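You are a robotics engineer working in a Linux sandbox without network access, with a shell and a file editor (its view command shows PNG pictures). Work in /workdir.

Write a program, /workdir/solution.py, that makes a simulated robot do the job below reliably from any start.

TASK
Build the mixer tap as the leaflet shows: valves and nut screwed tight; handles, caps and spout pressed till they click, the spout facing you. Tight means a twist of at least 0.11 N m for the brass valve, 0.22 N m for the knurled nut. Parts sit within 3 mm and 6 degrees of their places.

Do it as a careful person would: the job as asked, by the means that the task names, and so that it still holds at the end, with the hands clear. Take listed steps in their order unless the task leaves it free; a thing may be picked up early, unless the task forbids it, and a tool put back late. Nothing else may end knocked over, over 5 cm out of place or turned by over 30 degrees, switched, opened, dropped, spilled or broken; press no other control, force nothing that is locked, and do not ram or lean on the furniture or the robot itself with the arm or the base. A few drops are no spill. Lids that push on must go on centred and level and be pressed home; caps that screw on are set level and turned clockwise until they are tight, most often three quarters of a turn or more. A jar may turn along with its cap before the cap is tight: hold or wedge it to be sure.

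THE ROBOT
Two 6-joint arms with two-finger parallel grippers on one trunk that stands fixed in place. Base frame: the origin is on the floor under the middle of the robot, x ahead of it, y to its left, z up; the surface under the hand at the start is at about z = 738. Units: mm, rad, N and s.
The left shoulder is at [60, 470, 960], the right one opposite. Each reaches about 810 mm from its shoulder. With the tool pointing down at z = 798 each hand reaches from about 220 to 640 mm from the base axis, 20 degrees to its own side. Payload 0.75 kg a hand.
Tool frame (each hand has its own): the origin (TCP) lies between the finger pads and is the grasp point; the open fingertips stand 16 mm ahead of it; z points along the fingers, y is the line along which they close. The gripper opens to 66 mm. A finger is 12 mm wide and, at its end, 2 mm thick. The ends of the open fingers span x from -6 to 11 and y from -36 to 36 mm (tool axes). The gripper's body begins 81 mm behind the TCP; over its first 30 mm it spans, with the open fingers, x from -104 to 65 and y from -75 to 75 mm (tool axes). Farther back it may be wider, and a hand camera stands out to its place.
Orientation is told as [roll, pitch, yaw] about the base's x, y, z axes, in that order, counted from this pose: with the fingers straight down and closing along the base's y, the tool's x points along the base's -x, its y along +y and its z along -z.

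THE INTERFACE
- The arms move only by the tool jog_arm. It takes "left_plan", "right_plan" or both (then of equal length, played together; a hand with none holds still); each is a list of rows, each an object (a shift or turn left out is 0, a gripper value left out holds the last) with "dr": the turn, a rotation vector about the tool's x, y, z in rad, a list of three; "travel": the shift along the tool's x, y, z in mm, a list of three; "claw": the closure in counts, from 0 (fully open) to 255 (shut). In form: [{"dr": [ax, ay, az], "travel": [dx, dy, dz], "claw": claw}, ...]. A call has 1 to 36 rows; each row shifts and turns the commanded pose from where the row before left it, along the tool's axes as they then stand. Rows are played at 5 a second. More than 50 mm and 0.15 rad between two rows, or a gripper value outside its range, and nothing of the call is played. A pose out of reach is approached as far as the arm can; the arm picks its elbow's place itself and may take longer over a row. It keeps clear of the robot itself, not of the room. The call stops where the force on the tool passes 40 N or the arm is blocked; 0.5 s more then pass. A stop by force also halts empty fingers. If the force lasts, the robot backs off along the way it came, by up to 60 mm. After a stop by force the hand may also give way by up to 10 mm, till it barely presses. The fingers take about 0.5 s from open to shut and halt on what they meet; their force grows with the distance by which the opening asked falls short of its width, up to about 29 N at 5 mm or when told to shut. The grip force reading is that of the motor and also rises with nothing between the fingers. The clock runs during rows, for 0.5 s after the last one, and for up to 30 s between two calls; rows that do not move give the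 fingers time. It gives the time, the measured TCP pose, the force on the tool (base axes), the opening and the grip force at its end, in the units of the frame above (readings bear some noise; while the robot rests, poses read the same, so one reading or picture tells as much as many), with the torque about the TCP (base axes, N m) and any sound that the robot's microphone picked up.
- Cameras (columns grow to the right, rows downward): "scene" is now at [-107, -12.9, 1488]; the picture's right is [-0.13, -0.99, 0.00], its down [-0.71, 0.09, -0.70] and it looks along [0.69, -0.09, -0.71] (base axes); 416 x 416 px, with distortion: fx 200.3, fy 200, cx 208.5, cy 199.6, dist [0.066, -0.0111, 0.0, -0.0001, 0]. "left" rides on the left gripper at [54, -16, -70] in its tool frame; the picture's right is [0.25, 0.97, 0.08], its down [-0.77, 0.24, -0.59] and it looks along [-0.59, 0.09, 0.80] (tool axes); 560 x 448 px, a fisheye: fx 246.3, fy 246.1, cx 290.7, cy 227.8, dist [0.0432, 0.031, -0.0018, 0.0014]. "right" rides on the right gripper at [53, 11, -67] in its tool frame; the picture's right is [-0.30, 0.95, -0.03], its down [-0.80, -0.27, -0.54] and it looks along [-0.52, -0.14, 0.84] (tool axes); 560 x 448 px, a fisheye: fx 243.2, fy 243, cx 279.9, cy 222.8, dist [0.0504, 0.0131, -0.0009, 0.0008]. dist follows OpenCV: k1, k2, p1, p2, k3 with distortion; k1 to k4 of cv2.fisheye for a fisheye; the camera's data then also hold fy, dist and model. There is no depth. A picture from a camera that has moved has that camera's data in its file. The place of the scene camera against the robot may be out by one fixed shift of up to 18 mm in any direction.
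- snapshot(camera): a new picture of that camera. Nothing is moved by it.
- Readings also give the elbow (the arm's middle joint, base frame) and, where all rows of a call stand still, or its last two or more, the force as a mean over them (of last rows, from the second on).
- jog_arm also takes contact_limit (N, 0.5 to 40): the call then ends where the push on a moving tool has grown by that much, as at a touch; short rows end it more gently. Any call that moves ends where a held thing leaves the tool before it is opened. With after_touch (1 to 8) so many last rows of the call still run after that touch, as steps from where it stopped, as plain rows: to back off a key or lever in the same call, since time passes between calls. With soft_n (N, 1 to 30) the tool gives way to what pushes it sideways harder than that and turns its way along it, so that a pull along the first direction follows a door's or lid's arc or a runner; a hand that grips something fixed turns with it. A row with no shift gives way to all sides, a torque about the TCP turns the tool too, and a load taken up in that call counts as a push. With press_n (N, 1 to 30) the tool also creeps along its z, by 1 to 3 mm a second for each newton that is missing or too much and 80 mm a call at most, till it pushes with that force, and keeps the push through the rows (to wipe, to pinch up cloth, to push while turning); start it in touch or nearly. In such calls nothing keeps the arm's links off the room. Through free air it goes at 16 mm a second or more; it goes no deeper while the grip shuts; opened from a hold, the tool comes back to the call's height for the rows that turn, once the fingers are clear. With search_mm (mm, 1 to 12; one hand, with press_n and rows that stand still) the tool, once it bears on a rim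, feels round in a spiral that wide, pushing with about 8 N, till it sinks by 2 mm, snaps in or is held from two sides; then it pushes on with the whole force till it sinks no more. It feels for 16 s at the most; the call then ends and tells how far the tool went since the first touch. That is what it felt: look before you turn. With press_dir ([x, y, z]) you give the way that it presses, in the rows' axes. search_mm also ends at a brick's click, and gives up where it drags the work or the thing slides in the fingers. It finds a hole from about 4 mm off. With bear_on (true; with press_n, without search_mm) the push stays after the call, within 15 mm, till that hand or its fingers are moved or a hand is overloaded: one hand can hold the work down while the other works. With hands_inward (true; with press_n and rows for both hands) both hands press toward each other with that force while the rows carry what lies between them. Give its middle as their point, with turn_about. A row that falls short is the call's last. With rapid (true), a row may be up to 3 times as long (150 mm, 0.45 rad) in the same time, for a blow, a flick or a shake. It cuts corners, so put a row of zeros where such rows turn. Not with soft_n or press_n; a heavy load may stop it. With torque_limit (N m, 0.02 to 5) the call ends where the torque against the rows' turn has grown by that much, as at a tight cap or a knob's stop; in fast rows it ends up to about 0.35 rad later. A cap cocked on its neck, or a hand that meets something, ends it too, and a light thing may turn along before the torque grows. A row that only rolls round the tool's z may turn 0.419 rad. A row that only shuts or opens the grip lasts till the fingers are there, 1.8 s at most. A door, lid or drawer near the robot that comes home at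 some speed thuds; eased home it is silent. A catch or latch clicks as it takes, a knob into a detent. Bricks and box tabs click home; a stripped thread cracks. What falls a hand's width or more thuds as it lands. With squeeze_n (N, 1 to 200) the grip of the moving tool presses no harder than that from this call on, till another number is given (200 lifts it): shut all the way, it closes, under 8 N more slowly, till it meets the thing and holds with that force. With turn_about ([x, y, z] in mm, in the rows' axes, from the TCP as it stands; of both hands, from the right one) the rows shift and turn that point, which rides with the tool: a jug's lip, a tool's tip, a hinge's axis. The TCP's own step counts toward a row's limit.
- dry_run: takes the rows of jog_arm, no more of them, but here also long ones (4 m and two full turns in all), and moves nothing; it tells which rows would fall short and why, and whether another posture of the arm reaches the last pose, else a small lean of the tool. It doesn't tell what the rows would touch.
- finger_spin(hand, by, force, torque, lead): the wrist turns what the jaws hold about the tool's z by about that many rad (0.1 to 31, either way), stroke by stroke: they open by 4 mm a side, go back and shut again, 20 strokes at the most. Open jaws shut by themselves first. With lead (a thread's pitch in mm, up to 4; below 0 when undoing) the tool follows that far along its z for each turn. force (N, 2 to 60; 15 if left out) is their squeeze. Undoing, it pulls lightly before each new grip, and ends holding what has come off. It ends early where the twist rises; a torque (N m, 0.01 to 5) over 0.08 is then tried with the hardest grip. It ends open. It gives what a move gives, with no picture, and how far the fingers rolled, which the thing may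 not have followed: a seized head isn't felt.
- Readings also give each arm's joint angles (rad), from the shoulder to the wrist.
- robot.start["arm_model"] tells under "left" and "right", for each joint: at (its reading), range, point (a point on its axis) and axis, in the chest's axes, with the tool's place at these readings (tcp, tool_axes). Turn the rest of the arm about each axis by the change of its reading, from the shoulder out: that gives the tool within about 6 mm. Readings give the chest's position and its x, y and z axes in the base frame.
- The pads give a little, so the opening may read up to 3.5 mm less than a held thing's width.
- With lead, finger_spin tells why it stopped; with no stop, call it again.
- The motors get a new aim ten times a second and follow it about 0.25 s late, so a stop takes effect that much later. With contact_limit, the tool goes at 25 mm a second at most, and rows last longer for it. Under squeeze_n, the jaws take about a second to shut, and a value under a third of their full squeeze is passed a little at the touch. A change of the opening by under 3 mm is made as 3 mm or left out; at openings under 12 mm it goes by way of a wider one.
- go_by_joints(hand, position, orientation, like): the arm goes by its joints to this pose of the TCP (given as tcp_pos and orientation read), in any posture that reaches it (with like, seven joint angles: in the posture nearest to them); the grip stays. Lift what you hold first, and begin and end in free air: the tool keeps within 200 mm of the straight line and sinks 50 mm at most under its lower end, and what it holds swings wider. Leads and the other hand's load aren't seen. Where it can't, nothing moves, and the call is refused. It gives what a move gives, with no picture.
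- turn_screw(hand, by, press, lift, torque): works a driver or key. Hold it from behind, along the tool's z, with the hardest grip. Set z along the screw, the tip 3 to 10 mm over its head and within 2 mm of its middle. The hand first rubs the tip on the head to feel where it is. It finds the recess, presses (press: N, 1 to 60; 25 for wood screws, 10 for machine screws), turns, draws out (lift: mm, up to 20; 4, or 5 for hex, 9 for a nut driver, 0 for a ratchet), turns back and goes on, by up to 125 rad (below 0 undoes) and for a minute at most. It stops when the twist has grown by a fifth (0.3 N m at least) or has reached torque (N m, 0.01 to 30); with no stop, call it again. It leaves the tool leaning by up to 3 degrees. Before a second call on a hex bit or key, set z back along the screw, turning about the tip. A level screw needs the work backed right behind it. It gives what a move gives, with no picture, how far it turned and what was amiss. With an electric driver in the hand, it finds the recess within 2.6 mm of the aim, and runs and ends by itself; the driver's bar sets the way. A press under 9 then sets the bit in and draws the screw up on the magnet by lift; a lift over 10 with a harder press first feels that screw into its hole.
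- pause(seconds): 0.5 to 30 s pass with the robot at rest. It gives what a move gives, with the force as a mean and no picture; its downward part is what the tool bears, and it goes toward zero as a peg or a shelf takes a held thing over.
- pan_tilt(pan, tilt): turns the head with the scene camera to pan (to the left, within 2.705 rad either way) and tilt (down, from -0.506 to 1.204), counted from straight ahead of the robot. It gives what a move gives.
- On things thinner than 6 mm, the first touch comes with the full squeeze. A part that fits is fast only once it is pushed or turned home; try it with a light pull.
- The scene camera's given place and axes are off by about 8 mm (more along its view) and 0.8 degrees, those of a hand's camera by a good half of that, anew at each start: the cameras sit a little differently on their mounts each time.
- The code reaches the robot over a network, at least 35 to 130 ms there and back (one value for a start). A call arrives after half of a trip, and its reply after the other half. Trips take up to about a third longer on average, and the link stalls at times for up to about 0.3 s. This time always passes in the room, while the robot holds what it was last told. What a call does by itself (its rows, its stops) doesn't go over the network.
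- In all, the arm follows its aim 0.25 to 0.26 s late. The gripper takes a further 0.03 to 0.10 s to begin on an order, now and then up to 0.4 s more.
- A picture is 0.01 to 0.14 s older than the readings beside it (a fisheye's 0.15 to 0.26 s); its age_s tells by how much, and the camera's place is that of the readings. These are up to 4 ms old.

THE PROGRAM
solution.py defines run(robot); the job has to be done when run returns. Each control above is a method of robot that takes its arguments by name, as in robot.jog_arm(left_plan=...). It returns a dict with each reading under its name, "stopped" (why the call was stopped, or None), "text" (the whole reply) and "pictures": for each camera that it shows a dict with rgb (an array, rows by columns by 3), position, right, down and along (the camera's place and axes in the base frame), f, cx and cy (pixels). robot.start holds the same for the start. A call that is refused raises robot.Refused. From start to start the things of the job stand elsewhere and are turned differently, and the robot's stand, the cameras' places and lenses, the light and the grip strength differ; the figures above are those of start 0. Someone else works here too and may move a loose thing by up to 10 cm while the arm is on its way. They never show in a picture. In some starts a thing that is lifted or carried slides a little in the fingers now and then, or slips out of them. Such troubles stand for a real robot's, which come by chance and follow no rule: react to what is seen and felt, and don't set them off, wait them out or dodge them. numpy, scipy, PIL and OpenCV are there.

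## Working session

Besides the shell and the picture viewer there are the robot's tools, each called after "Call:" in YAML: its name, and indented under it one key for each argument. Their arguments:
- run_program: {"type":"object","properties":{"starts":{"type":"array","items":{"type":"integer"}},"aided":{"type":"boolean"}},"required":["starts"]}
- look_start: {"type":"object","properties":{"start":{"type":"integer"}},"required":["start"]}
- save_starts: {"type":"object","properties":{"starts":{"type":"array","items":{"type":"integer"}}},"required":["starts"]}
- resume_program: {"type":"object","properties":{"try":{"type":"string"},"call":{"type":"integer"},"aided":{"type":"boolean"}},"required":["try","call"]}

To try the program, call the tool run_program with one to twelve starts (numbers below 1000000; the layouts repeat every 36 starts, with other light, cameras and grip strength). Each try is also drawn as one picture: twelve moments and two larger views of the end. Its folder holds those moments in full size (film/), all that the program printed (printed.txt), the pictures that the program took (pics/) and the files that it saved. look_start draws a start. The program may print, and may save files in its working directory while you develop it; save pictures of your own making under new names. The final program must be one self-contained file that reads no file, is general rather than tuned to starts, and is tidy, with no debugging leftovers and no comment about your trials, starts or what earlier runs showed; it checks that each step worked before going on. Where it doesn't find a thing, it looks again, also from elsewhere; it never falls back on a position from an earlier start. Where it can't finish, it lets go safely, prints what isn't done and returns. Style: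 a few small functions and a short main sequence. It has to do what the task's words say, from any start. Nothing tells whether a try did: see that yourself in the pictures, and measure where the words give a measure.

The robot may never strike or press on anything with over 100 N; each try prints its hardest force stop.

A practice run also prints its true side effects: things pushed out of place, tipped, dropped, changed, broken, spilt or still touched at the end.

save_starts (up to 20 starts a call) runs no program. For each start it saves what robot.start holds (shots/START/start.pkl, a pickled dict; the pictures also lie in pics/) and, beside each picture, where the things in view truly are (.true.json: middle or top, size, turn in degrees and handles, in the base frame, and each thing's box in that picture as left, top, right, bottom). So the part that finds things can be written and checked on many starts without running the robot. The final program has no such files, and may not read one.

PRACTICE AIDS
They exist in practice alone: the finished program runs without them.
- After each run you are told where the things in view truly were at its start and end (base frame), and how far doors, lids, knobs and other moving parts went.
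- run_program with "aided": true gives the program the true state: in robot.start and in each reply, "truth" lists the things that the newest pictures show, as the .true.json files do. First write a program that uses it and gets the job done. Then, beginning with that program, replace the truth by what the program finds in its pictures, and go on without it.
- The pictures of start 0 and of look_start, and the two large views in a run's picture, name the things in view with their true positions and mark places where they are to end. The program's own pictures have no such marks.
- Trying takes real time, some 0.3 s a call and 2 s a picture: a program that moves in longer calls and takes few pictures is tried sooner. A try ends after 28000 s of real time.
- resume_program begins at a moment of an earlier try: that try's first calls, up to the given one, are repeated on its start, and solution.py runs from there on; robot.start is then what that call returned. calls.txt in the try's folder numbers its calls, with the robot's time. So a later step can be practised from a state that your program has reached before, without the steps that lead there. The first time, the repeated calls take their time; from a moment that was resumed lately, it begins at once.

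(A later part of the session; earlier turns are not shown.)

```bash
cd /workdir && sed -n 420,1000p solution.py
```

```text
def spread_of(*sigmas):
    return np.diag(np.square(np.hstack(sigmas)))


def fit_mount(views, widths, mount):
    """Where a hand's camera truly sits, from pictures of its own fingers."""
    outlines = []
    for view, width in zip(views, widths):
        for frame in finger_frames(width):
            pad_shows = apply(inv(frame), mount[:3, 3])[1] < -10
            finger = FINGER_BACK + FINGER_PAD if pad_shows else FINGER_BACK
            outlines.append((view, finger.moved(frame).edges))
    fit = Fit(outlines, lambda x: [inv(mount @ pose(x))] * len(outlines), np.zeros(6),
              spread_of([0.007] * 3, 3, 3, 8)).search(20000, 8)
    return mount @ pose(fit.x), fit.support


# ---------------------------------------------------------------- arms

UPPER_ARM, FOREARM, WRIST = (59.55, 0, 300), 300, 199.7
JOINT_RANGE = np.array([(-2.5, 2.5), (-0.9, 1.17), (0.42, 2.7), (-2.2, 2.2), (0.3, 2.12), (-3, 3)])
JOINT_STIFFNESS = 170e3
WIDEST = 66
ROOM = 26
REST = {"travel": [0, 0, 0]}


def lattice(xs, ys, zs):
    return np.array(list(product(xs, ys, zs)), float)


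GRIPPER_POINTS = np.vstack([lattice(np.linspace(-27, 25, 5), np.linspace(-76, 76, 11), (-97, -73)),
                            lattice(np.linspace(-104, -44, 5), (-24, -8, 8, 24), (-135, -115, -95)),
                            lattice((38, 53, 68), np.linspace(-30, 30, 5), (-82, -58)),
                            lattice((-38, 0, 38), (-38, 0, 38), (-130, -165, -200, -235))])
TRUNK = solid(lattice((0, 180), (-700, 700), (600, 836)))
FOREARM_POINTS = lattice([28], (-28, 0, 28), range(75, 301, 25))
FINGER_POINTS = np.unique(np.vstack([np.linspace(a, b, 7) for a, b in combinations(FINGER[0], 2)]
                                    + [FINGER[1]]).round(), axis=0)


def hand_points(width):
    return np.vstack([GRIPPER_POINTS] + [apply(f, FINGER_POINTS) for f in finger_frames(width)])


class Ear:
    """Notes when something clicks home."""
    clicked = False

    def hear(self, reply):
        self.clicked |= any(word in reply["text"].partition("heard")[2] for word in ("snap", "click"))
        return reply


class Arm:
    """One arm. Its true joint angles are the readings plus a bias that the pictures reveal.

    The joints stick, so each is aimed ahead of its goal by the friction in the way it is to move.
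    """

    def __init__(self, robot, ear, side):
        self.robot, self.ear, self.side = robot, ear, side
        self.sign = 1 if side == "left" else -1
        self.shoulder = np.array([60.0, 470 * self.sign, 960])
        self.home = at(270, 470 * self.sign, 1020) @ DOWN
        self.bias, self.trim, self.lead = np.zeros(6), np.zeros((2, 6)), np.zeros(6)
        self.held, self.hold, self.busy = None, np.eye(4), False
        self.read(robot.start)
        self.aim = self.angles
        self.mount = inv(self.tool) @ View(robot.start["pictures"][side]).frame

    @property
    def joints(self):
        return self.angles + self.bias

    @property
    def tool(self):
        return self.forward(self.joints)

    @property
    def from_home(self):
        return norm((self.tool - self.home)[:3, 3])

    def elbow(self, q):
        return pose([0, 0, q[0], *self.shoulder]) @ ry(q[1]) @ pose([0, q[2], 0, *UPPER_ARM])

    def forward(self, q):
        return self.elbow(q) @ pose([0, 0, q[3], 0, 0, FOREARM]) @ ry(q[4]) @ pose([0, 0, q[5], 0, 0, WRIST])

    def hull(self, q, points):
        """Where these points of the tool frame and the forearm's underside are."""
        return np.vstack([apply(self.forward(q), points), apply(self.elbow(q), FOREARM_POINTS)])

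    def gaps(self, q, points, obstacles, most):
        """The hull's distances from the obstacles and, by the readings, from the robot's own trunk."""
        return np.minimum(obstacles.distance(self.hull(q, points), most),
                          TRUNK.distance(self.hull(q - self.bias, points), most))

    def inverse(self, tool):
        """The joint angles for a pose, or for a stack of poses."""
        x, y, z = np.moveaxis(tool[..., :3, 3] - WRIST * tool[..., :3, 2] - self.shoulder, -1, 0)
        upper, kink = norm(UPPER_ARM), np.arctan2(UPPER_ARM[0], UPPER_ARM[2])
        bend = np.arccos(np.clip((x * x + y * y + z * z - upper ** 2 - FOREARM ** 2)
                                 / (2 * upper * FOREARM), -1, 1))
        swing = np.arctan2(y, x)
        lean = (np.arctan2(np.hypot(x, y), z)
                - np.arctan2(FOREARM * np.sin(bend), upper + FOREARM * np.cos(bend)))
        ahead, left, up, _ = np.moveaxis(tool, (-2, -1), (0, 1))
        level = (ahead + 1j * left) * np.exp(-1j * swing)
        steep = (up + 1j * level.real) * np.exp(-1j * (lean + bend))
        return np.stack([swing, lean - kink, bend + kink, np.arctan2(level[2].imag, steep[2].imag),
                         np.arccos(steep[2].real.clip(-1, 1)),
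                         np.arctan2(steep[1].real, -steep[0].real)], -1)

    def reaches(self, tool):
        q = self.inverse(tool)
        inside = (q - self.bias > JOINT_RANGE[:, 0]) & (q - self.bias < JOINT_RANGE[:, 1])
        return (inside & (np.abs(q) < 3.06)).all(-1)

    def read(self, reply):
        turn = Rotation.from_euler("xyz", reply[f"{self.side}_orientation"]).as_rotvec()
        self.angles = self.inverse(pose([*turn, *reply[f"{self.side}_tcp_pos"]]) @ DOWN)
        self.posture = list(reply[f"{self.side}_joint angles"])
        self.width = reply[f"{self.side}_width"]
        self.force = np.array(reply[f"{self.side}_contact_force"])
        self.twist = reply[f"{self.side}_wrist_torque"][2]
        self.stopped = reply.get("stopped")
        self.ear.hear(reply)
        if self.stopped:
            self.aim = self.angles

    def anchor(self):
        """Command the present pose outright, so that the aim is known. Needs free air."""
        self.aim = self.angles + self.friction(self.angles)[0]
        aim = self.forward(self.aim) @ DOWN
        angles = Rotation.from_matrix(aim[:3, :3]).as_euler("xyz")
        self.read(self.robot.go_by_joints(hand=self.side, position=list(aim[:3, 3]),
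                                          orientation=list(angles), like=self.posture))

    def jog(self, rows, **options):
        for first in range(0, len(rows), 36):
            plan = {f"{self.side}_plan": rows[first:first + 36]}
            self.read(self.robot.jog_arm(**plan, **options))
            if self.stopped:
                return

    def rows_to(self, aim):
        start, end = self.forward(self.aim), self.forward(aim)
        turn, way = turn_of(inv(start) @ end), (inv(start) @ end)[:3, 3]
        count = 1 + int(max(norm(turn) / 0.145, norm(way) / 48))
        self.aim = aim
        return [{"dr": list(turn / count),
                 "travel": list(apply(pose([*(-turn * i / count), 0, 0, 0]), way / count))}
                for i in range(count)]

    def friction(self, q):
        """Middle and half width of the band within which the aim does not move a joint."""
        reach = norm(self.forward(q)[:2, 3] - self.shoulder[:2])
        return self.trim + np.array([(0, 2 - 0.054 * reach, -4, 0, 0, 0),
                                     (3, 8 + 0.019 * reach, 7, 2, 3.5, 2)]) / 1000

    def give(self, q, push):
        """How far the aim must lie beyond these angles for the tool to push down that hard."""
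        height = np.array([self.forward(q + d)[2, 3] for d in 1e-4 * np.eye(7, 6, -1)])
        return push * (height[0] - height[1:]) / 1e-4 / JOINT_STIFFNESS

    def rows_along(self, path, push):
        """Rows that lead through these joint angles, and come to rest."""
        last, rows = self.joints, []
        middle, band = self.friction(last)
        self.lead = ((self.aim - self.angles - middle) / band).clip(-1, 1)
        for q in path:
            middle, band = self.friction(q)
            self.lead, last = (self.lead + (q - last) / 0.001).clip(-1, 1), q
            rows += self.rows_to(q - self.bias + middle + self.lead * band + self.give(q, push))
        return rows + [REST] * 2

    def follow(self, path, push=None):
        """Go through these joint angles. With no push given, the way is free: learn from the miss."""
        self.jog(self.rows_along(path, push or 0))
        if push is None:
            if self.stopped:
                raise Failed(f"the arm was stopped ({self.stopped})")
            miss = (path[-1] - self.joints).clip(-0.008, 0.008) * (np.abs(self.lead) > 0.9)
            self.trim += 0.3 * miss, np.maximum(0.15 * miss * self.lead, 0.001 - self.friction(path[-1])[1])

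    def straight(self, start, end, step):
        count = 1 + int(max(norm((end - start)[:3, 3]), 300 * norm(turn_of(inv(start) @ end))) / step)
        return [self.inverse(between(start, end, (i + 1) / count)) for i in range(count)]

    def move(self, goal, step=8, push=None):
        self.follow(self.straight(self.tool, goal, step), push)

    def run_in(self, start, goal, push=None):
        """Go to start, and from there to the goal with each joint moving steadily one way."""
        first, last = self.inverse(start), self.inverse(goal)
        before = first - np.copysign(0.004, last - first + 1e-4)
        self.follow(self.straight(self.tool, start, 8) + [before, before, first]
                    + self.straight(start, goal, 3), push)

    def settle(self, start, goal, within):
        """Repeat a run-in until it ends that near the goal; tells how near it got."""
        for _ in range(4):
            self.run_in(start, goal)
            miss = norm((apply(goal, (0, 0, 20)) - apply(self.tool, (0, 0, 20))) * (1, 1, 0.5))
            if miss < within:
                break
        return miss

    def roll(self, angle, step, **options):
        count = 1 + int(abs(angle) / step)
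        self.aim = self.aim + (0, 0, 0, 0, 0, angle)
        self.jog([{"dr": [0, 0, angle / count]}] * count, **options)

    def relax(self):
        self.jog(self.rows_to(self.angles + self.friction(self.angles)[0]))

    def open(self, width=WIDEST):
        self.jog([{"claw": int(np.clip((WIDEST - width) / WIDEST * 255, 0, 255))}, REST])

    def shut(self):
        self.open(0)

    def view(self):
        return View(self.ear.hear(self.robot.snapshot(camera=self.side))["pictures"][self.side])


class Route:
    """Finds joint angles that lead an arm to a goal without touching anything."""

    def __init__(self, arm, points, obstacles, goal):
        self.arm, self.points, self.obstacles = arm, points, obstacles
        self.limits = (JOINT_RANGE + arm.bias[:, None]).T
        self.ends = arm.joints, np.clip(arm.inverse(goal), *self.limits)
        self.top = max(arm.tool[2, 3], goal[2, 3])

    def gap(self, q):
        return self.arm.gaps(q, self.points, self.obstacles, ROOM + 2).min()

    def steps(self, first, last):
        way = (self.arm.forward(last) - self.arm.forward(first))[:3, 3]
        return list(np.linspace(first, last, 3 + 2 * int(max(np.abs(last - first).max() / 0.11, norm(way) / 32))))

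    def across(self, first, last, least):
        """The way on which all joints move evenly, if it has the more room the farther it is from its ends."""
        path = self.steps(first, last)
        more = 2 * np.arange(len(path)) - 3
        rooms = np.minimum(self.gap(first) + more, self.gap(last) + more[::-1]).clip(least, ROOM)
        return all(self.gap(q) > room for q, room in zip(path, rooms)) and path[2::2]

    def climb(self, q, rise):
        tool, least = self.arm.forward(q), min(6, self.gap(q) - 1)
        path = np.clip([q] + self.arm.straight(tool, at(0, 0, self.top + rise - tool[2, 3]) @ tool, 20), *self.limits)
        return all(self.gap(q) > least for q in path) and list(path)

    def plain(self):
        """The direct way, or one that leads up, across and down."""
        path = self.across(*self.ends, 10)
        for rise in (15, 40, 70, 110, 160, 220):
            if not path:
                up, down = (self.climb(q, rise) for q in self.ends)
                over = up and down and self.across(up[-1], down[-1], 17)
                path = over and up[1:] + over[:-1] + down[::-1]
        return path

    def grow(self, tree, target):
        """Lengthen the nearest of a tree's paths; gives that path if it gets to the target."""
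        path = min(tree, key=lambda path: norm((path[-1] - target) * (5, 5, 4, 2, 2, 1)))
        least = min(17, self.gap(path[0]) - 1)
        for q in self.steps(path[-1], target)[1:]:
            if self.gap(q) <= min(17, least + len(path) / 2):
                return None
            path = path + [q]
            tree.append(path)
        return path

    def winding(self):
        """A way on which two random trees from both ends meet."""
        trees, chance = [[[q]] for q in self.ends], np.random.default_rng(0)
        for i in range(1500):
            via = np.clip(chance.normal(self.ends[i % 2], 0.4), *self.limits)
            if self.arm.forward(via)[2, 3] > self.top:
                out, back = (self.grow(tree, via) for tree in trees)
                if out and back:
                    return out[1:] + back[-2::-1]
        raise Failed("no free way for the arm")


# ---------------------------------------------------------------- the work place

BOARD, SCALE, BODY = slice(12, 16), 16, slice(17, 20)
TABLE = solid(lattice((-900, 900), (-500, 500), (-60, -12)))
LEAFLET = solid([(x, y, z) for x in (-300, 300)
                 for y, z in ((185, -12), (265, 260), (450, 260), (450, -12))])
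HOLDER = (345, 20.5, 2)
SPOUT_SPACE = solid(lattice((-16, 16), (-110, 12), (95, 190)))


@dataclass(eq=False)
class Part:
    """seat is its pose on the body, once it is there; fast tells that it is screwed or pressed home."""
    kind: str
    colour: str
    frame: np.ndarray
    seat: np.ndarray = None
    fast: bool = False


def flat(x, y, z, yaw, scale=1.0):
    return pose([0, 0, yaw, x, y, z]) @ scaled(scale)


def find_flat(view, kind, places, sigmas):
    """The best fit of a level thing near any of these (x, y, z, yaw, scale)."""
    def fit_at(place):
        return Fit([(view, view.outline(SHAPES[kind], flat(*place)))],
                   lambda x: [inv(view.frame) @ flat(*x)], place, spread_of(sigmas))
    guesses = [pair for place in places for pair in list(zip(*fit_at(place).guesses(5000, 1.4)))[:3]]
    guesses.sort(key=lambda pair: -pair[1])
    return max((fit_at(x).refine(x, (5, 3, 2)) for x, _ in guesses[:16]), key=lambda fit: fit.support)


class World:
    """What is known: a Kalman filter over both arms' biases, board, scale and body, and the parts."""

    def __init__(self, robot):
        self.robot, self.ear = robot, Ear()
        self.arms = [Arm(robot, self.ear, side) for side in ("left", "right")]
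        self.state = np.zeros(20)
        self.spread = np.zeros((20, 20))
        self.parts = []
        self.berth = None

    @property
    def scale(self):
        return self.state[SCALE]

    @property
    def board(self):
        return flat(*self.state[BOARD])

    @property
    def body(self):
        x, y, yaw = self.state[BODY]
        return flat(x, y, self.board[2, 3], yaw)

    @property
    def table(self):
        return self.board if self.berth is None else self.berth

    def other(self, arm):
        return self.arms[arm is self.arms[0]]

    def at(self, x, y, z):
        """A shift by nominal lengths."""
        return at(x * self.scale, y * self.scale, z * self.scale)

    def shape(self, kind, frame):
        return SHAPES[kind].moved(frame @ scaled(self.scale))

    def standing(self, *but):
        """The parts that no hand holds, but for the named ones."""
        return [part for part in self.parts if part not in (*but, *(arm.held for arm in self.arms))]

    def loose(self, kind, colour):
        parts = [part for part in self.parts if (part.kind, part.colour) == (kind, colour) and part.seat is None]
        if not parts:
            raise Failed(f"no {kind} is in sight")
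        return parts

    def solids(self, *but):
        """All that stands on the table, but for the named things."""
        things = [(kind, getattr(self, kind)) for kind in ("board", "body") if kind not in but]
        things += [(part.kind, part.frame) for part in self.standing(*but)]
        return Shape(solids=[piece for thing in things for piece in self.shape(*thing).solids])

    def obstacles(self, *but):
        spouts = [SPOUT_SPACE.moved(part.frame) for part in self.standing(*but) if part.kind == "spout"]
        return join([self.solids(*but), (TABLE + LEAFLET).moved(self.table), *spouts])

    def overview(self, attempt):
        """Start afresh: find the board and the body roughly, with the head's camera."""
        if attempt:
            self.robot.pan_tilt(pan=0.25 * np.sin(2.4 * attempt), tilt=0.85)
        view = View(self.robot.snapshot(camera="scene")["pictures"]["scene"])
        places = [(x, y, 750, -pi / 2, 0.96) for x in (380, 480, 580) for y in range(-360, 361, 120)]
        board = find_flat(view, "board", places, (40, 50, 3, 0.1, 0.025))
        x, y, z, _, scale = board.x
        body = find_flat(view, "body", [(x, y, z, i * pi / 12, scale) for i in range(24)],
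                         (60, 90, 0.1, 0.1, 0.001))
        if min(board.support, body.support) < 0.4:
            raise Failed("the board and the body are not in sight")
        bias = [0.018, 0.008, 0.008, 0.045, 0.035, 0.055]
        spread = spread_of(bias, bias, 20, 18, 8, 0.02, 0.025, 20, 18, 0.03)
        spread[[12, 13, 17, 18], [17, 18, 12, 13]] = 380, 310, 380, 310
        self.adopt(np.r_[self.state[:12], board.x, body.x[:2], body.x[3]], spread)
        self.read_labels([view])
        # Till it has been looked for, the spout counts as standing in its holder, to keep the arms off it.
        self.parts = self.parts or [Part("spout", "chrome", self.board @ self.at(*HOLDER))]

    def read_labels(self, views):
        """The body's outline hardly tells front from back, but its red and blue labels do."""
        spots = lattice((-15, -5, 5, 15), (-6, 0, 6), [24.5])
        front = 0
        for view, x, y in product(views, (-80, 80), (-42, 42)):
            points = apply(self.body @ scaled(self.scale), spots + (x, y, 0))
            front -= np.sign(x) * view.shows(points, self.solids()) @ view.values(view.image, points) @ (1, 0, -1)
        self.adopt(self.state + np.eye(20)[19] * pi * (front < 0), self.spread)

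    def shifted(self, board, body):
        """Take note that the board and the body were moved to about there."""
        state = self.state.copy()
        state[[12, 13, 15]], state[BODY] = [(*frame[:2, 3], yaw_of(frame)) for frame in (board, body)]
        self.adopt(state, self.spread + spread_of(np.zeros(12), 3, 3, 0, 0.01, 0, 4, 4, 0.04))

    def adopt(self, state, spread):
        """Take on a new estimate; the parts on the board and on the body go along."""
        before = inv(self.board)
        self.state, self.spread = state, spread
        for part in self.parts:
            if part.seat is not None:
                part.frame = self.body @ part.seat
            elif (np.abs(apply(before, middle_of(self, part))[:2]) < np.multiply((390, 150), self.scale)).all():
                part.frame = self.board @ before @ part.frame

    def locate(self, arm, view, wide):
        """Work out where a hand's picture was taken, and learn from it. False if it can't."""
        own = slice(0, 6) if arm.side == "left" else slice(6, 12)

        def place(bias):
            tool = arm.forward(arm.angles + bias)
            view.frame = tool @ arm.mount
            view.cover = join(FINGER_SOLID.moved(tool @ frame @ at(dx, dy, 0))
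                              for frame in finger_frames(arm.width) for dx, dy in ((1, 1), (-1, -1)))
            if arm.held:
                view.cover += self.shape(arm.held.kind, tool @ arm.hold @ at(0, 0, -1) @ scaled(1.08))

        def frames(x):
            camera = inv(arm.forward(arm.angles + x[own] + x[20:]) @ arm.mount)
            return [camera @ flat(*x[12:17]), camera @ flat(x[17], x[18], x[14], x[19], x[SCALE])]

        def amiss(found):
            return len(found) > 80 and found.mean() < 0.3

        place(self.state[own])
        outlines = [(view, view.outline(SHAPES[kind], frame @ scaled(self.scale), self.solids(kind)))
                    for kind, frame in (("board", self.board), ("body", self.body))]
        spread = spread_of(np.zeros(12), 0.5, 0.5, 0, 0.001, 0, 1.5, 1.5, 0.01, [0.003] * 3, [0.005] * 3)
        spread[:20, :20] += self.spread
        fit = Fit(outlines, frames, np.r_[self.state, np.zeros(6)], spread)
        fit = fit.search(20000, 6) if wide else fit.search(500, 1)
        for i, shift in enumerate(((22, 22, 0, 0.035, 0, 0, 0, 0), (0, 0, 0, 0, 0, 20, 20, 0.12))):
            if wide and amiss(fit.found[i]):
                loose = spread_of(np.zeros(12), shift, np.zeros(6))
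                moved = Fit(outlines, frames, fit.x, fit.covariance + loose).search(20000, 6)
                fit = Fit(outlines, frames, fit.mean, fit.spread + loose).refine(moved.x)
        located = fit.support > 0.4 and not any(map(amiss, fit.found))
        if located:
            self.adopt(fit.x[:20], fit.covariance[:20, :20])
            arm.bias = fit.x[own] + fit.x[20:]
        place(arm.bias)
        return located

    def look(self, arm, wide=False):
        view = arm.view()
        view.located = self.locate(arm, view, wide) or (not wide and self.locate(arm, view, True))
        return view

    def load_points(self, arm):
        """Points on the hand and on what it holds, in the tool frame."""
        points = hand_points(arm.width)
        if arm.held:
            edges = self.shape(arm.held.kind, arm.hold).edges
            points = np.vstack([points, edges[::len(edges) // 200 * 2 + 1, 0]])
        return points

    def route(self, arm, goal):
        return Route(arm, self.load_points(arm), self.obstacles(), goal)

    def travel(self, arm, goal):
        """Bring an arm to the goal, after sending the other one out of its way."""
        other = self.other(arm)
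        if goal is not arm.home and not other.busy and other.from_home > 60:
            self.travel(other, other.home)
        route = self.route(arm, goal)
        arm.follow(route.plain() or route.winding())

    def park(self):
        """Bring both arms home, and open the empty hands."""
        for arm in sorted(self.arms, key=lambda arm: arm.from_home):
            if arm.from_home > 60:
                self.travel(arm, arm.home)
            if not arm.held:
                arm.open()


# ---------------------------------------------------------------- finding the parts

@dataclass
class Kind:
    """What the hands need to know of one kind of part.

    grips: pairs of a height at which it can be held and its width there. sides: its symmetry.
    entry, rest, level: the height of its foot over the board where it first meets the tap,
    where it comes to rest by itself, and where it is home.
    """
    count: int
    height: float
    grips: tuple
    sides: int
    entry: float
    rest: float
    level: float
    twist: float = 0
    press_width: float = None
    clicks: bool = False


KINDS = {
    "ring": Kind(2, 9, ((6.5, 45.4), (2.5, 45.4)), 24, 61, 50.4, 50.4),
    "valve": Kind(2, 54, ((18.5, 25.4),), 6, 62, 58.6, 51.2, twist=0.25),
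    "cover": Kind(2, 28, ((17, 37),), 24, 81, 59.5, 59.5),
    "bush": Kind(1, 28, ((24, 32), (9, 24.8)), 24, 84.6, 76.6, 64.5, press_width=24),
    "nut": Kind(1, 24.5, ((13, 42.6),), 24, 92.5, 77.6, 71.6, twist=0.42),
    "handle": Kind(2, 25, ((20, 24), (8, 24)), 4, 105, 89, 88, press_width=17, clicks=True),
    "cap": Kind(2, 15, ((12, 20.6), (4, 20.6)), 24, 113, 109.8, 108.8, press_width=5, clicks=True),
    "spout": Kind(1, 187, ((120, 18.2), (70, 18.2)), 1, 96, 69.5, 68.5, clicks=True),
}

# The leaflet's order: each part's kind, its colour and its place along the body.
STEPS = [("ring", "grey", -80), ("ring", "grey", 80), ("valve", "brass", -80), ("valve", "brass", 80),
         ("cover", "grey", -80), ("cover", "grey", 80), ("bush", "grey", 0), ("nut", "grey", 0),
         ("handle", "grey", -80), ("handle", "grey", 80), ("cap", "red", -80), ("cap", "blue", 80),
         ("spout", "chrome", 0)]


def fit_part(world, kind, frame, pivot, views, sigmas, others=Shape()):
    """A fit of a part's turn about the pivot and of its shift, and the pose for its result."""
    size, about = scaled(world.scale), inv(at(*pivot)) @ frame
    cameras = [inv(view.frame) for view in views]

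    def placed(x):
        return at(*pivot) @ pose(x) @ about

    outlines = [(view, view.outline(SHAPES[kind], frame @ size, others)) for view in views]
    return Fit(outlines, lambda x: cameras @ (placed(x) @ size), np.zeros(6), spread_of(sigmas)), placed


def middle_of(world, part):
    return apply(part.frame, (0, 0, KINDS[part.kind].height * world.scale / 2))


def seat_of(world, part):
    """The part's pose on the body if it sits in one of its seats, else None."""
    kind, seen = KINDS[part.kind], inv(world.body) @ part.frame
    x, y, z = seen[:3, 3] / world.scale
    if z < kind.rest + 4 + (kind.rest - kind.level) / 3 and seen[2, 2] > np.cos(0.15):
        for name, _, place in STEPS:
            if name == part.kind and np.hypot(x - place, y) < 3.5:
                return flat(place * world.scale, 0, seen[2, 3], yaw_of(seen))
    return None


def refit(world, part, views, sigmas):
    """Bring a part's pose up to date; tells how well it matches."""
    for share in (1, 0.3):
        fit, placed = fit_part(world, part.kind, part.frame, middle_of(world, part), views,
                               np.multiply(sigmas, share), world.solids(part))
        fit = fit.search(3000, 3, 1.5)
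        part.frame = placed(fit.x)
    return fit.support


def beside_fingers(arm, view):
    """A view that was just taken, placed in an arm's tool frame."""
    placed = View(view.lens)
    placed.frame = inv(arm.tool) @ view.frame
    placed.cover = join(FINGER_SOLID.moved(frame @ at(dx, 0, 0.5))
                        for frame in finger_frames(arm.width) for dx in (-1, 1))
    return placed
```

```bash
cd /workdir && sed -n 1000,1500p solution.py
```

```text
def refit_hold(world, arm, views, hold):
    """See how the held part sits in the fingers, given how it sat; tells how well it matches."""
    def match(frame, *rounds):
        for sigmas in rounds:
            fit, placed = fit_part(world, arm.held.kind, frame, PINCH, views, sigmas)
            fit = fit.search(3000, 3, 1.5, (4, 2))
            frame = placed(fit.x)
        return fit.support, frame

    long = arm.held.kind == "spout"
    fine = 0.012, 0.015, 0.02, 1, 0.5, 1
    wide = 0.02 + 0.06 * long * abs(hold[0, 2]), 0.1, 0.1, 4, 0.5, 4
    support, arm.hold = match(hold, fine, fine)
    swings = np.arange(-3, 4) * 0.2 if support < 0.45 else [0]
    slides = range(-16, 33, 8) if long else [0]
    slid = max((match(at(*PINCH) @ ry(swing) @ inv(at(*PINCH)) @ hold @ at(0, 0, -slide), wide, fine)
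                for swing, slide in product(swings, slides)), key=lambda pair: pair[0])
    if slid[0] > max(0.35, support + (0.02 if long else 0.07)):
        support, arm.hold = slid
    return support


def calibrate(arm):
    """Bring an arm home, and find its camera's true seat."""
    arm.anchor()
    for turn in (0, 0.5, -0.5):
        arm.move(arm.home @ rz(turn), 35)
        views, widths = [], []
        for width in (20, 50, WIDEST):
            arm.open(width)
            views.append(arm.view())
            widths.append(arm.width)
        mount, support = fit_mount(views, widths, arm.mount)
        if support > 0.65:
            arm.mount = mount
            return
    raise Failed(f"the {arm.side} camera does not show its fingers")


def viewpoint(world, arm, target, distance, yaw):
    """A free pose from which the hand's camera sees the target, turned by about this yaw."""
    obstacles, points = world.obstacles(), world.load_points(arm)
    ahead = np.arctan2(*(target - arm.shoulder)[1::-1])
    choices = product((0, 30, 60, 100, 150), (0, 0.25, 0.5, 0.75), np.arange(-4, 5) * 0.4)
    for more, lean, turn in sorted(choices, key=lambda c: c[0] / 60 + 2 * c[1] + abs(c[2])):
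        tool = (at(*target) @ rz(ahead) @ ry(-lean) @ rz(yaw + turn - ahead) @ DOWN
                @ at(distance / 8 - 35, 0, -distance - more))
        if arm.reaches(tool) and obstacles.distance(apply(tool, points)).min() > 25 and world.route(arm, tool).plain():
            return tool
    return None


def stand_by(world, arm):
    """Bring a hand to where it sees the tap from its own side, out of the other one's way."""
    ahead = np.arctan2(*(world.body[:3, 3] - arm.shoulder)[1::-1])
    ahead = -arm.sign * np.clip(-arm.sign * ahead, 0.85, 1.1)
    arm.open()
    for away, lean in product((210, 260, 310, 360), (0.75, 0.95, 0.55)):
        tool = at(*world.body[:3, 3]) @ rz(ahead) @ at(-away, 0, 310) @ ry(-lean) @ DOWN
        path = arm.reaches(tool) and world.route(arm, tool).plain()
        if path:
            arm.follow(path)
            return
    raise Failed("no hand can watch the tap")


def survey(world, attempt):
    """Pictures of the whole board from both hands, from other places at each attempt."""
    places = [(90, 0, 0), (70, -170, 0), (230, -170, 0), (400, -170, 0), (380, -90, -1.6), (340, 50, -1.6),
              (330, 110, 0), (110, 110, 0), *((x, -50, 1.6) for x in range(20, 501, 120))]
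    stands, views = [], []
    for arm, (x, y, yaw) in product(world.arms, places + np.sin(2.4 * attempt) * np.array((40, 20, 0.5))):
        tool = viewpoint(world, arm, apply(world.board, (-arm.sign * x, y, 0)), 150, -arm.sign * yaw)
        if tool is not None:
            world.travel(arm, tool)
            stands.append((world.look(arm, wide=True), copy(arm)))
    world.read_labels([view for view, _ in stands if view.located])
    for view, board in [(view, world.board) for view, arm in stands if world.locate(arm, view, not view.located)]:
        drift = world.board @ inv(board)
        view.frame, view.cover = drift @ view.frame, view.cover.moved(drift)
        views.append(view)
    return views


# ---------------------------------------------------------------- picking and placing

PINCH = (2.5, 0, 11)


@dataclass
class Carry:
    """A way to bring a part to a frame; grip is the tool's pose in the part's frame."""
    cost: float
    part: Part
    arm: Arm
    grip: np.ndarray
    width: float
    frame: np.ndarray


def pinching(frame, turn=0, lean=0):
    """The tool's pose with its fingertips on both sides of the frame's origin."""
    return frame @ rz(turn) @ ry(lean) @ DOWN @ inv(at(*PINCH))


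def grips_of(world, part, heights=None):
    """The (grip, width, cost) in which a part can be held, but for its symmetry."""
    kind, shape, found = KINDS[part.kind], world.shape(part.kind, np.eye(4)), []
    turns = {"valve": [pi / 6], "handle": [pi / 4], "spout": np.radians(np.arange(0, 360, 10))}.get(part.kind, [0])
    places = [(world.at(0, 0, height) @ rz(turn), width, 4 * rank + 6 * (1 + np.sin(turn)) * (part.kind == "spout"))
              for rank, (height, width) in enumerate(heights or kind.grips) for turn in turns]
    if part.kind == "handle":
        places.append((world.at(0, 0, 14.3), 56, 5))
    elif abs(part.frame[2, 2]) < 0.5 and kind.height < WIDEST:
        places += [(world.at(0, 0, kind.height / 2) @ rx(tilt), kind.height, 4) for tilt in (-pi / 2, pi / 2)]
    for place, width, cost in places:
        points = hand_points(width * world.scale)
        margin = np.where(np.arange(len(points)) < len(GRIPPER_POINTS), 5, -1)
        for lean in np.radians(np.arange(-170, 181, 10) if place[2, 2] > 0.5 else np.arange(0, 60, 10)):
            grip = pinching(place, 0, lean)
            if (shape.distance(apply(grip, points), 6) > margin).all():
                found.append((grip, width * world.scale, cost))
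    return found


def strain(arm, tools, rise=35):
    """How awkward each pose, and rising that far from it, is for an arm; infinite where it is out of reach."""
    raised = at(0, 0, rise) @ tools
    forearm, wrist, roll = np.moveaxis(arm.inverse(tools)[..., 3:], -1, 0)
    elbow, steep = arm.inverse(raised)[..., 2], -tools[..., 2, 2]
    cost = (12 * (1 - steep) + 0.1 * roll ** 2 + 0.2 * forearm ** 2 + 8 * (0.95 - elbow).clip(0)
            + 6 * (0.55 - wrist).clip(0) + 10 * (np.abs(roll - arm.bias[5]) - 2.8).clip(0))
    return np.where((steep > 0.45) & arm.reaches(tools) & arm.reaches(raised), cost, np.inf)


def crowding(arm, tool, width, obstacles):
    """How tight the room is for the hand to come, open this wide, and lift; infinite where there is none."""
    points = hand_points(width)
    margin = np.r_[(-points[:, 2] / 14).clip(0, 6), np.full(len(FOREARM_POINTS), 8)]
    for place in (tool, tool @ at(0, 0, -45), at(0, 0, 35) @ tool, at(0, 0, 5) @ tool):
        room = (arm.gaps(arm.inverse(place), points, obstacles, 14) - margin).min()
        if room < 0:
            return np.inf
    return max(0, 5 - room) ** 2 / 4


def easiest(arm, frame, sides, grip, width, obstacles, rise=35):
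    """The least cost of a grip among a part's symmetric poses, and the turn to that pose."""
    turns = np.array([rz(2 * pi * i / sides) for i in range(sides)])
    tools = frame @ turns @ grip
    strains, best = strain(arm, tools, rise), (np.inf, None)
    for i in np.argsort(strains):
        if strains[i] < best[0] - 0.2:
            cost = strains[i] + crowding(arm, tools[i], width + 10, obstacles)
            best = (cost, turns[i]) if cost < best[0] else best
    return best


def pickups(world, part, frame, grips):
    """The carries that can begin with the part lying at this frame."""
    obstacles, found = world.obstacles(part), []
    for arm, (grip, width, extra) in product(world.arms, grips):
        cost, turn = easiest(arm, frame, KINDS[part.kind].sides, grip, width, obstacles)
        if cost < np.inf:
            found.append(Carry(cost + extra, part, arm, turn @ grip, width, frame))
    return found


def beginnings(world, part):
    """The carries that can begin now."""
    held = [Carry(0, part, arm, inv(arm.hold), arm.width, None) for arm in world.arms if arm.held is part]
    return held or pickups(world, part, part.frame, grips_of(world, part))


def best_carry(world, part, starts, frames):
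    """The cheapest of these carries that can end at one of the frames."""
    kind, obstacles, best = KINDS[part.kind], world.obstacles(part), Carry(np.inf, part, None, None, 0, None)
    for start, frame in product(sorted(starts, key=lambda carry: carry.cost), frames):
        if start.cost < best.cost:
            cost, turn = easiest(start.arm, at(0, 0, 1) @ frame, kind.sides, start.grip, start.width,
                                 obstacles, 35 + kind.entry - kind.rest)
            if start.cost + 1.5 * cost < best.cost:
                best = replace(start, cost=start.cost + 1.5 * cost, frame=frame @ turn)
    return best


def lying(world, kind):
    """A part's pose when it lies on its side, with its middle over the origin."""
    tilt, lift = {"bush": (1.41, 14.5), "valve": (pi / 2, 11)}.get(kind, (pi / 2, KINDS[kind].grips[0][1] / 2))
    return world.at(0, 0, lift) @ rx(tilt) @ world.at(0, 0, -KINDS[kind].height / 2) @ rz(pi / 2 * (kind == "spout"))


def free_spots(world, part, keep_out):
    """Places on the board with room round them, the roomiest first."""
    points = apply(world.board @ scaled(world.scale), lattice(range(-340, 301, 10), range(-115, 116, 10), [7]))
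    room = (Shape(solids=world.solids(part).solids[1:]) + keep_out).distance(points, 70)
    spots = []
    while room.max() > 36 and len(spots) < 14:
        spots.append(points[room.argmax()])
        room[norm(points - spots[-1], axis=1) < 60] = 0
    return [at(*spot) @ world.at(0, 0, -7) for spot in spots]


def best_relay(world, part, seats, keep_out=Shape()):
    """The carry to a free spot from which the part is easiest to bring to one of the seats."""
    upright = [] if part.kind in ("valve", "spout") else [np.eye(4)]
    sideways = [rz(i * pi / 4) @ lying(world, part.kind) for i in range(8)]
    rests = upright if upright and part.frame[2, 2] > 0.7 else upright + sideways
    starts, grips, best = beginnings(world, part), grips_of(world, part), (np.inf, None)
    for spot, rest in product(free_spots(world, part, keep_out), rests):
        first = best_carry(world, part, starts, [spot @ rest])
        if first.cost < best[0]:
            again = pickups(world, part, first.frame, grips)
            stranded = 100 - 30 * rest[2, 2] + abs(spot[1, 3]) / 5 if again else np.inf
            cost = first.cost + min(stranded, best_carry(world, part, again, seats).cost)
            best = (cost, first) if cost < best[0] else best
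    if best[1] is None:
        raise Failed(f"the {part.kind} can't be taken where it lies")
    return best[1]


def approach(world, arm, part, grip, width):
    """Bring the open fingers round a part, looking again on the way."""
    obstacles = world.obstacles(part)
    openings = [opening for opening in (WIDEST, width + 20, width + 10) if opening <= WIDEST]
    arm.open(min(openings, key=lambda opening: round(min(99, crowding(arm, part.frame @ grip, opening, obstacles)))))
    world.travel(arm, part.frame @ grip @ at(0, 0, -80 if part.kind == "spout" else -50))
    turn = 0.001 if KINDS[part.kind].sides == 24 and abs(part.frame[2, 2]) > 0.8 else 0.1
    for share in (1, 0.4):
        if refit(world, part, [world.look(arm)], np.multiply((0.02, 0.02, turn, 5, 5, 0.5), share)) < 0.38:
            raise Failed(f"the {part.kind} is not where it was")
        arm.settle(part.frame @ grip @ at(0, 0, -35), part.frame @ grip @ at(0, 0, -22), 3 * share)
    arm.move(part.frame @ grip, 4)
    if norm((arm.tool - part.frame @ grip)[:3, 3]) > 1.5:
        arm.settle(part.frame @ grip @ at(0, 0, -15), part.frame @ grip, 1.2)


def pick(world, carry):
    arm, part = carry.arm, carry.part
    if arm.held is part:
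        return
    approach(world, arm, part, carry.grip, carry.width)
    arm.shut()
    if not -4.5 < arm.width - carry.width < 1.5:
        raise Failed(f"the fingers missed the {part.kind}")
    aside = apply(inv(arm.tool) @ part.frame @ carry.grip, PINCH)[1]
    arm.held, arm.hold = part, at(0, -aside, 0) @ inv(arm.tool) @ part.frame
    part.seat, part.fast = None, False
    arm.move(at(0, 0, 40) @ arm.tool, 6)


def watch(world, arm, *moves):
    """Look at the held part and at the tap: from where the hand is, and after each of these moves.

    The hand that holds the spout sees it end on, so the other hand looks as well.
    """
    hold, views = arm.hold, []
    for move in (None, *moves):
        if move:
            move()
        seen = [world.look(each) for each in [world.other(arm)] * (arm.held.kind == "spout") + [arm]]
        if not all(view.located for view in seen):
            raise Failed("the tap is not where it was")
        views += [beside_fingers(arm, view) for view in seen]
        if arm.width < 3 or refit_hold(world, arm, views, hold) < 0.3:
            raise Failed(f"the {arm.held.kind} has slipped")


def lower(arm, goal, start, end):
    """Let the held part down gently along goal(height); tells the height at which it stops."""
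    def height():
        return apply(arm.tool, arm.hold[:3, 3])[2] - apply(goal(0), arm.hold[:3, 3])[2]

    arm.run_in(goal(start + 14), goal(start - 2), push=0)
    stalls = 0
    while stalls < 2 and height() > end - 2.5:
        before = height()
        arm.move(goal(before - (6 if before > end + 8 and not stalls else 2.5)), 2, push=1 + 2 * stalls)
        stalls = stalls + 1 if height() > before - 0.8 else 0
    return height()


def release(world, arm):
    part, arm.held = arm.held, None
    part.frame = arm.tool @ arm.hold
    arm.relax()
    arm.open(arm.width + 12)
    arm.move(arm.tool @ at(0, 0, -80 if part.kind == "spout" else -40))


def put_down(world, carry):
    arm = carry.arm

    def goal(height):
        return at(0, 0, height) @ carry.frame @ inv(arm.hold)

    pick(world, carry)
    world.travel(arm, goal(35))
    refit_hold(world, arm, [beside_fingers(arm, world.look(arm))], arm.hold)
    lower(arm, goal, 3, 0)
    release(world, arm)
    carry.part.frame = carry.frame


# ---------------------------------------------------------------- searching for loose parts

TINTS = {"wood": (0.03, -0.03), "grey": (-0.15, 0.3), "brass": (0.12, -0.55),
         "red": (0.9, 0.2), "blue": (-0.5, 0.9)}
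SURE, LIKELY = 0.44, 0.31


def tint_map(world, view):
    """For each pixel, the number of its colour. Colours are told against the board's wood."""
    def chroma(colours):
        return np.log((colours[..., ::2] + 5) / (colours[..., 1:2] + 5))

    wood = apply(world.board, lattice(range(-340, 341, 20), range(-130, 131, 20), [0]))
    shown = view.shows(wood, world.solids())
    wood = np.median(view.values(view.image, wood)[shown if shown.any() else ...], 0)
    misses = [norm(chroma(view.image) - chroma(wood) - tint, axis=2) for tint in TINTS.values()]
    return np.argmin(misses, 0).astype("u1")


def tinted(view, colour):
    """The pixels of a view that have this colour."""
    return (view.tints == list(TINTS).index(colour)).astype("f4")


def grounded(world, points):
    """The places on the table, the board or the body that lie under these points."""
    points, fixed = np.array(points), world.solids(*world.parts)
    points[:, 2] = world.board[2, 3] - 12 * world.scale
    for level in world.board[2, 3] + np.multiply((0, 8, 24.3, 48.7), world.scale):
        points[fixed.distance(points * (1, 1, 0) + (0, 0, level - 1), 1) < 0, 2] = level
    return points


def sites(world, views, colour):
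    """The places round which the pictures are richest in bent edges and in this colour."""
    points = apply(between(world.board, world.table, 0.5), lattice(range(-600, 601, 5), range(-260, 221, 5), [0]))
    points, logs, shown = grounded(world, points), [], []
    for view in views:
        field = view.edge_map(1.0).astype("f4") / 1000
        total, straight, tint = (cv2.GaussianBlur(image, (0, 0), 13)
                                 for image in (norm(field, axis=2), field, tinted(view, colour)))
        rich = (0.01 + total - norm(straight, axis=2)) * (0.01 + tint).clip(0, 0.25)
        logs.append(np.log(1e-6 + view.values(rich, points + (0, 0, 14))))
        shown.append(view.shows(points + (0, 0, 14), world.solids()))
    seen = np.sum(shown, 0)
    score = np.exp(np.sum(logs, 0, where=np.array(shown)) / seen.clip(1)) * (seen > 2)
    score[points[:, 2] > world.board[2, 3] + 15] *= 0.15
    for _ in range(30):
        site = points[score.argmax()]
        score -= 1.2 * score.max() * np.exp(-0.5 * (norm((points - site)[:, :2], axis=1) / 18) ** 2)
        yield site


def upended(world, kind):
    """A part's pose upside down. A ring counts as the same either side up."""
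    return np.eye(4) if kind == "ring" else world.at(0, 0, KINDS[kind].height) @ rx(pi)


def rests(world, kind, site):
    """The poses in which a part may lie there: any side up, on each level nearby or across a step."""
    x, y, z = (grounded(world, site + around(16, 18)) - site).round(1).T
    planes = [at(0, 0, level) for level in {0, *z}]
    for tilt in (0.3, 0.5, 0.7) if np.ptp(z) > 9 else ():
        edge = np.array([y @ z, -x @ z, 1e-6])
        planes.append(pose([*edge * tilt / norm(edge), 0, 0, z.min() + 17 * tilt]))
    upright = np.eye(4), upended(world, kind)
    poses = [rz(i * pi / 6) @ way for i in range(max(1, 12 // KINDS[kind].sides)) for way in upright]
    poses += [rz(i * pi / 6) @ lying(world, kind) for i in range(0 if kind == "ring" else 12)]
    return [at(*site) @ plane @ way for plane, way in product(planes, poses)]


def clearest(world, views, point):
    """The six views that show this place best."""
    spots, solids = point + around(8, 16), world.solids()
    worth = [view.shows(spots, solids).mean() ** 2 / norm(view.eye - point) for view in views]
    return [views[i] for i in np.argsort(worth)[:-7:-1]]


def merit(world, views, part):
    """Fit a supposed part closely; tells how well its edges, its colour and its way of lying agree."""
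    solids, views = world.solids(), clearest(world, views, middle_of(world, part))
    for share in (1, 1, 0.4):
        fit, placed = fit_part(world, part.kind, part.frame, middle_of(world, part), views,
                               np.multiply((0.1, 0.1, 0.15, 3, 3, 2), share), solids)
        fit = fit.thinned().search(500, 1, 1.0, (3, 2))
        part.frame = placed(fit.x)
        if fit.support < 0.28:
            return 0
    inner = part.frame @ world.at(0, 0, KINDS[part.kind].height / 10) @ scaled(0.8 * world.scale)
    coloured = sum(view.values(tinted(view, part.colour), apply(inner, edges[:, 0])).sum()
                   for view, edges in fit.outlines if len(edges))
    found, points = np.concatenate(fit.found), world.shape(part.kind, part.frame).edges[:, 0]
    if coloured < len(found) / 2 or solids.distance(points).min() < -7:
        return 0
    sunk = (grounded(world, points) - points)[:, 2].clip(0).mean()
    on_body = middle_of(world, part)[2] > world.board[2, 3] + 29
    return (found.sum() / (len(found) + 50 * (part.colour == "grey"))
            + 0.02 * part.frame[2, 2] - 0.025 * sunk - 0.07 * on_body)


def matches(world, views, kind, colour, frames):
    """The best matches near any of these frames, each with its merit."""
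    parts, scores = [Part(kind, colour, frame) for frame in frames], []
    near = clearest(world, views, middle_of(world, parts[0]))[:4]
    for part in parts:
        fit, placed = fit_part(world, kind, part.frame, middle_of(world, part), near, (0.01, 0.01, 0.15, 10, 10, 0.1))
        draws, agreement = fit.thinned().guesses(2000 if kind == "valve" else 600, 1.5)
        part.frame = placed(draws[0])
        scores.append(agreement[0])
    found = [(merit(world, views, parts[i]), parts[i]) for i in np.argsort(scores)[-3:]]
    reverse = Part(kind, colour, max(found, key=lambda match: match[0])[1].frame @ upended(world, kind))
    return found + [(merit(world, views, reverse), reverse)]


def settled(world, part):
    """The nearest pose in which a part can truly lie: square on what is under it, a valve on one of its flats."""
    middle, axis = middle_of(world, part), part.frame[:3, 2]
    heading, tilt = rz(np.arctan2(axis[0], -axis[1])), np.arctan2(norm(axis[:2]), axis[2])
    roll = 0 if part.kind == "valve" and abs(axis[2]) < 0.7 else yaw_of(inv(heading @ rx(tilt)) @ part.frame)
    tilt -= wrap(4 * tilt) / 4 * (abs(wrap(4 * tilt)) < 0.36)
    frame = at(*middle) @ heading @ rx(tilt) @ rz(roll) @ world.at(0, 0, -KINDS[part.kind].height / 2)
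    gap = world.shape(part.kind, frame).edges[:, 0, 2].min() - grounded(world, [middle])[0, 2]
    return at(0, 0, -gap * (abs(gap) < 4)) @ frame


def missing(world, colour):
    """The kinds of this colour of which a part has yet to be found."""
    lack = Counter(step[:2] for step in STEPS) - Counter((part.kind, part.colour) for part in world.parts)
    return [kind for kind, its in lack if its == colour]


def accept(world, found, least):
    """Take the best of these matches for missing parts, each in a place of its own."""
    for worth, part in sorted(found, key=lambda match: -match[0]):
        free = world.solids("board", "body").distance(middle_of(world, part)[None]) > 3
        if worth > least and free and part.kind in missing(world, part.colour):
            part.seat = seat_of(world, part)
            if part.seat is None and part.kind != "spout":
                part.frame = settled(world, part)
            world.parts.append(part)
    return found


def find_parts(world, views):
    """Search the pictures for all parts that are neither held nor on the tap: first where they were."""
    former = [part for part in world.standing() if part.seat is None]
    world.parts = [part for part in world.parts if part not in former]
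    if missing(world, "chrome"):
        find_spout(world, views, [part.frame for part in former if part.kind == "spout"])
    found = accept(world, [(merit(world, views, part), part) for part in former if part.kind != "spout"], SURE)
    for colour in TINTS:
        for site in sites(world, views, colour):
            if not missing(world, colour):
                break
            found += accept(world, [match for kind in missing(world, colour)
                                    for match in matches(world, views, kind, colour, rests(world, kind, site))], SURE)
    accept(world, found, LIKELY)


def find_spout(world, views, former):
    """The spout stands in its holder or on the tap, turned any way, or else it lies somewhere."""
    def match(frames, sigmas, count):
        guesses = []
        for frame in frames:
            middle = apply(frame, (0, -30, 110))
            fit, placed = fit_part(world, "spout", frame, middle, clearest(world, views, middle)[:4], sigmas)
            draws, agreement = fit.guesses(count, 2.0)
            guesses.append((agreement[0], Part("spout", "chrome", placed(draws[0]))))
        best = [part for _, part in sorted(guesses, key=lambda guess: -guess[0])[:6]]
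        return [(refit(world, part, clearest(world, views, middle_of(world, part)), (0.03, 0.03, 0.05, 3, 3, 3)), part)
                for part in best]

    turns = [rz(i * pi / 12) for i in range(24)]
    stands = world.board @ world.at(*HOLDER), world.body @ world.at(0, 0, KINDS["spout"].rest)
    found = match(former + [stand @ turn for stand, turn in product(stands, turns)], (0.04, 0.04, 0.08, 4, 4, 1), 2000)
    accept(world, found, SURE)
    if missing(world, "chrome"):
        spots = apply(world.board, lattice(range(-440, 441, 80), range(-160, 161, 80), [0]))
        frames = [at(*spot) @ turn @ lying(world, "spout") @ side
                  for spot, turn, side in product(spots, turns, turns[::12])]
        accept(world, found + match(frames, (0.06, 0.06, 0.08, 28, 28, 6), 3000), LIKELY)


def look_round(world, attempt=0):
    """Find the board, the body and all loose parts afresh."""
    world.park()
    views = survey(world, attempt) if world.parts else []
    if len(views) < 20:
        world.park()
        world.overview(attempt)
        views = survey(world, attempt)
    if len(views) < 13:
        raise Failed("the board and the body are not in sight")
    for view in views:
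        view.tints = tint_map(world, view)
```

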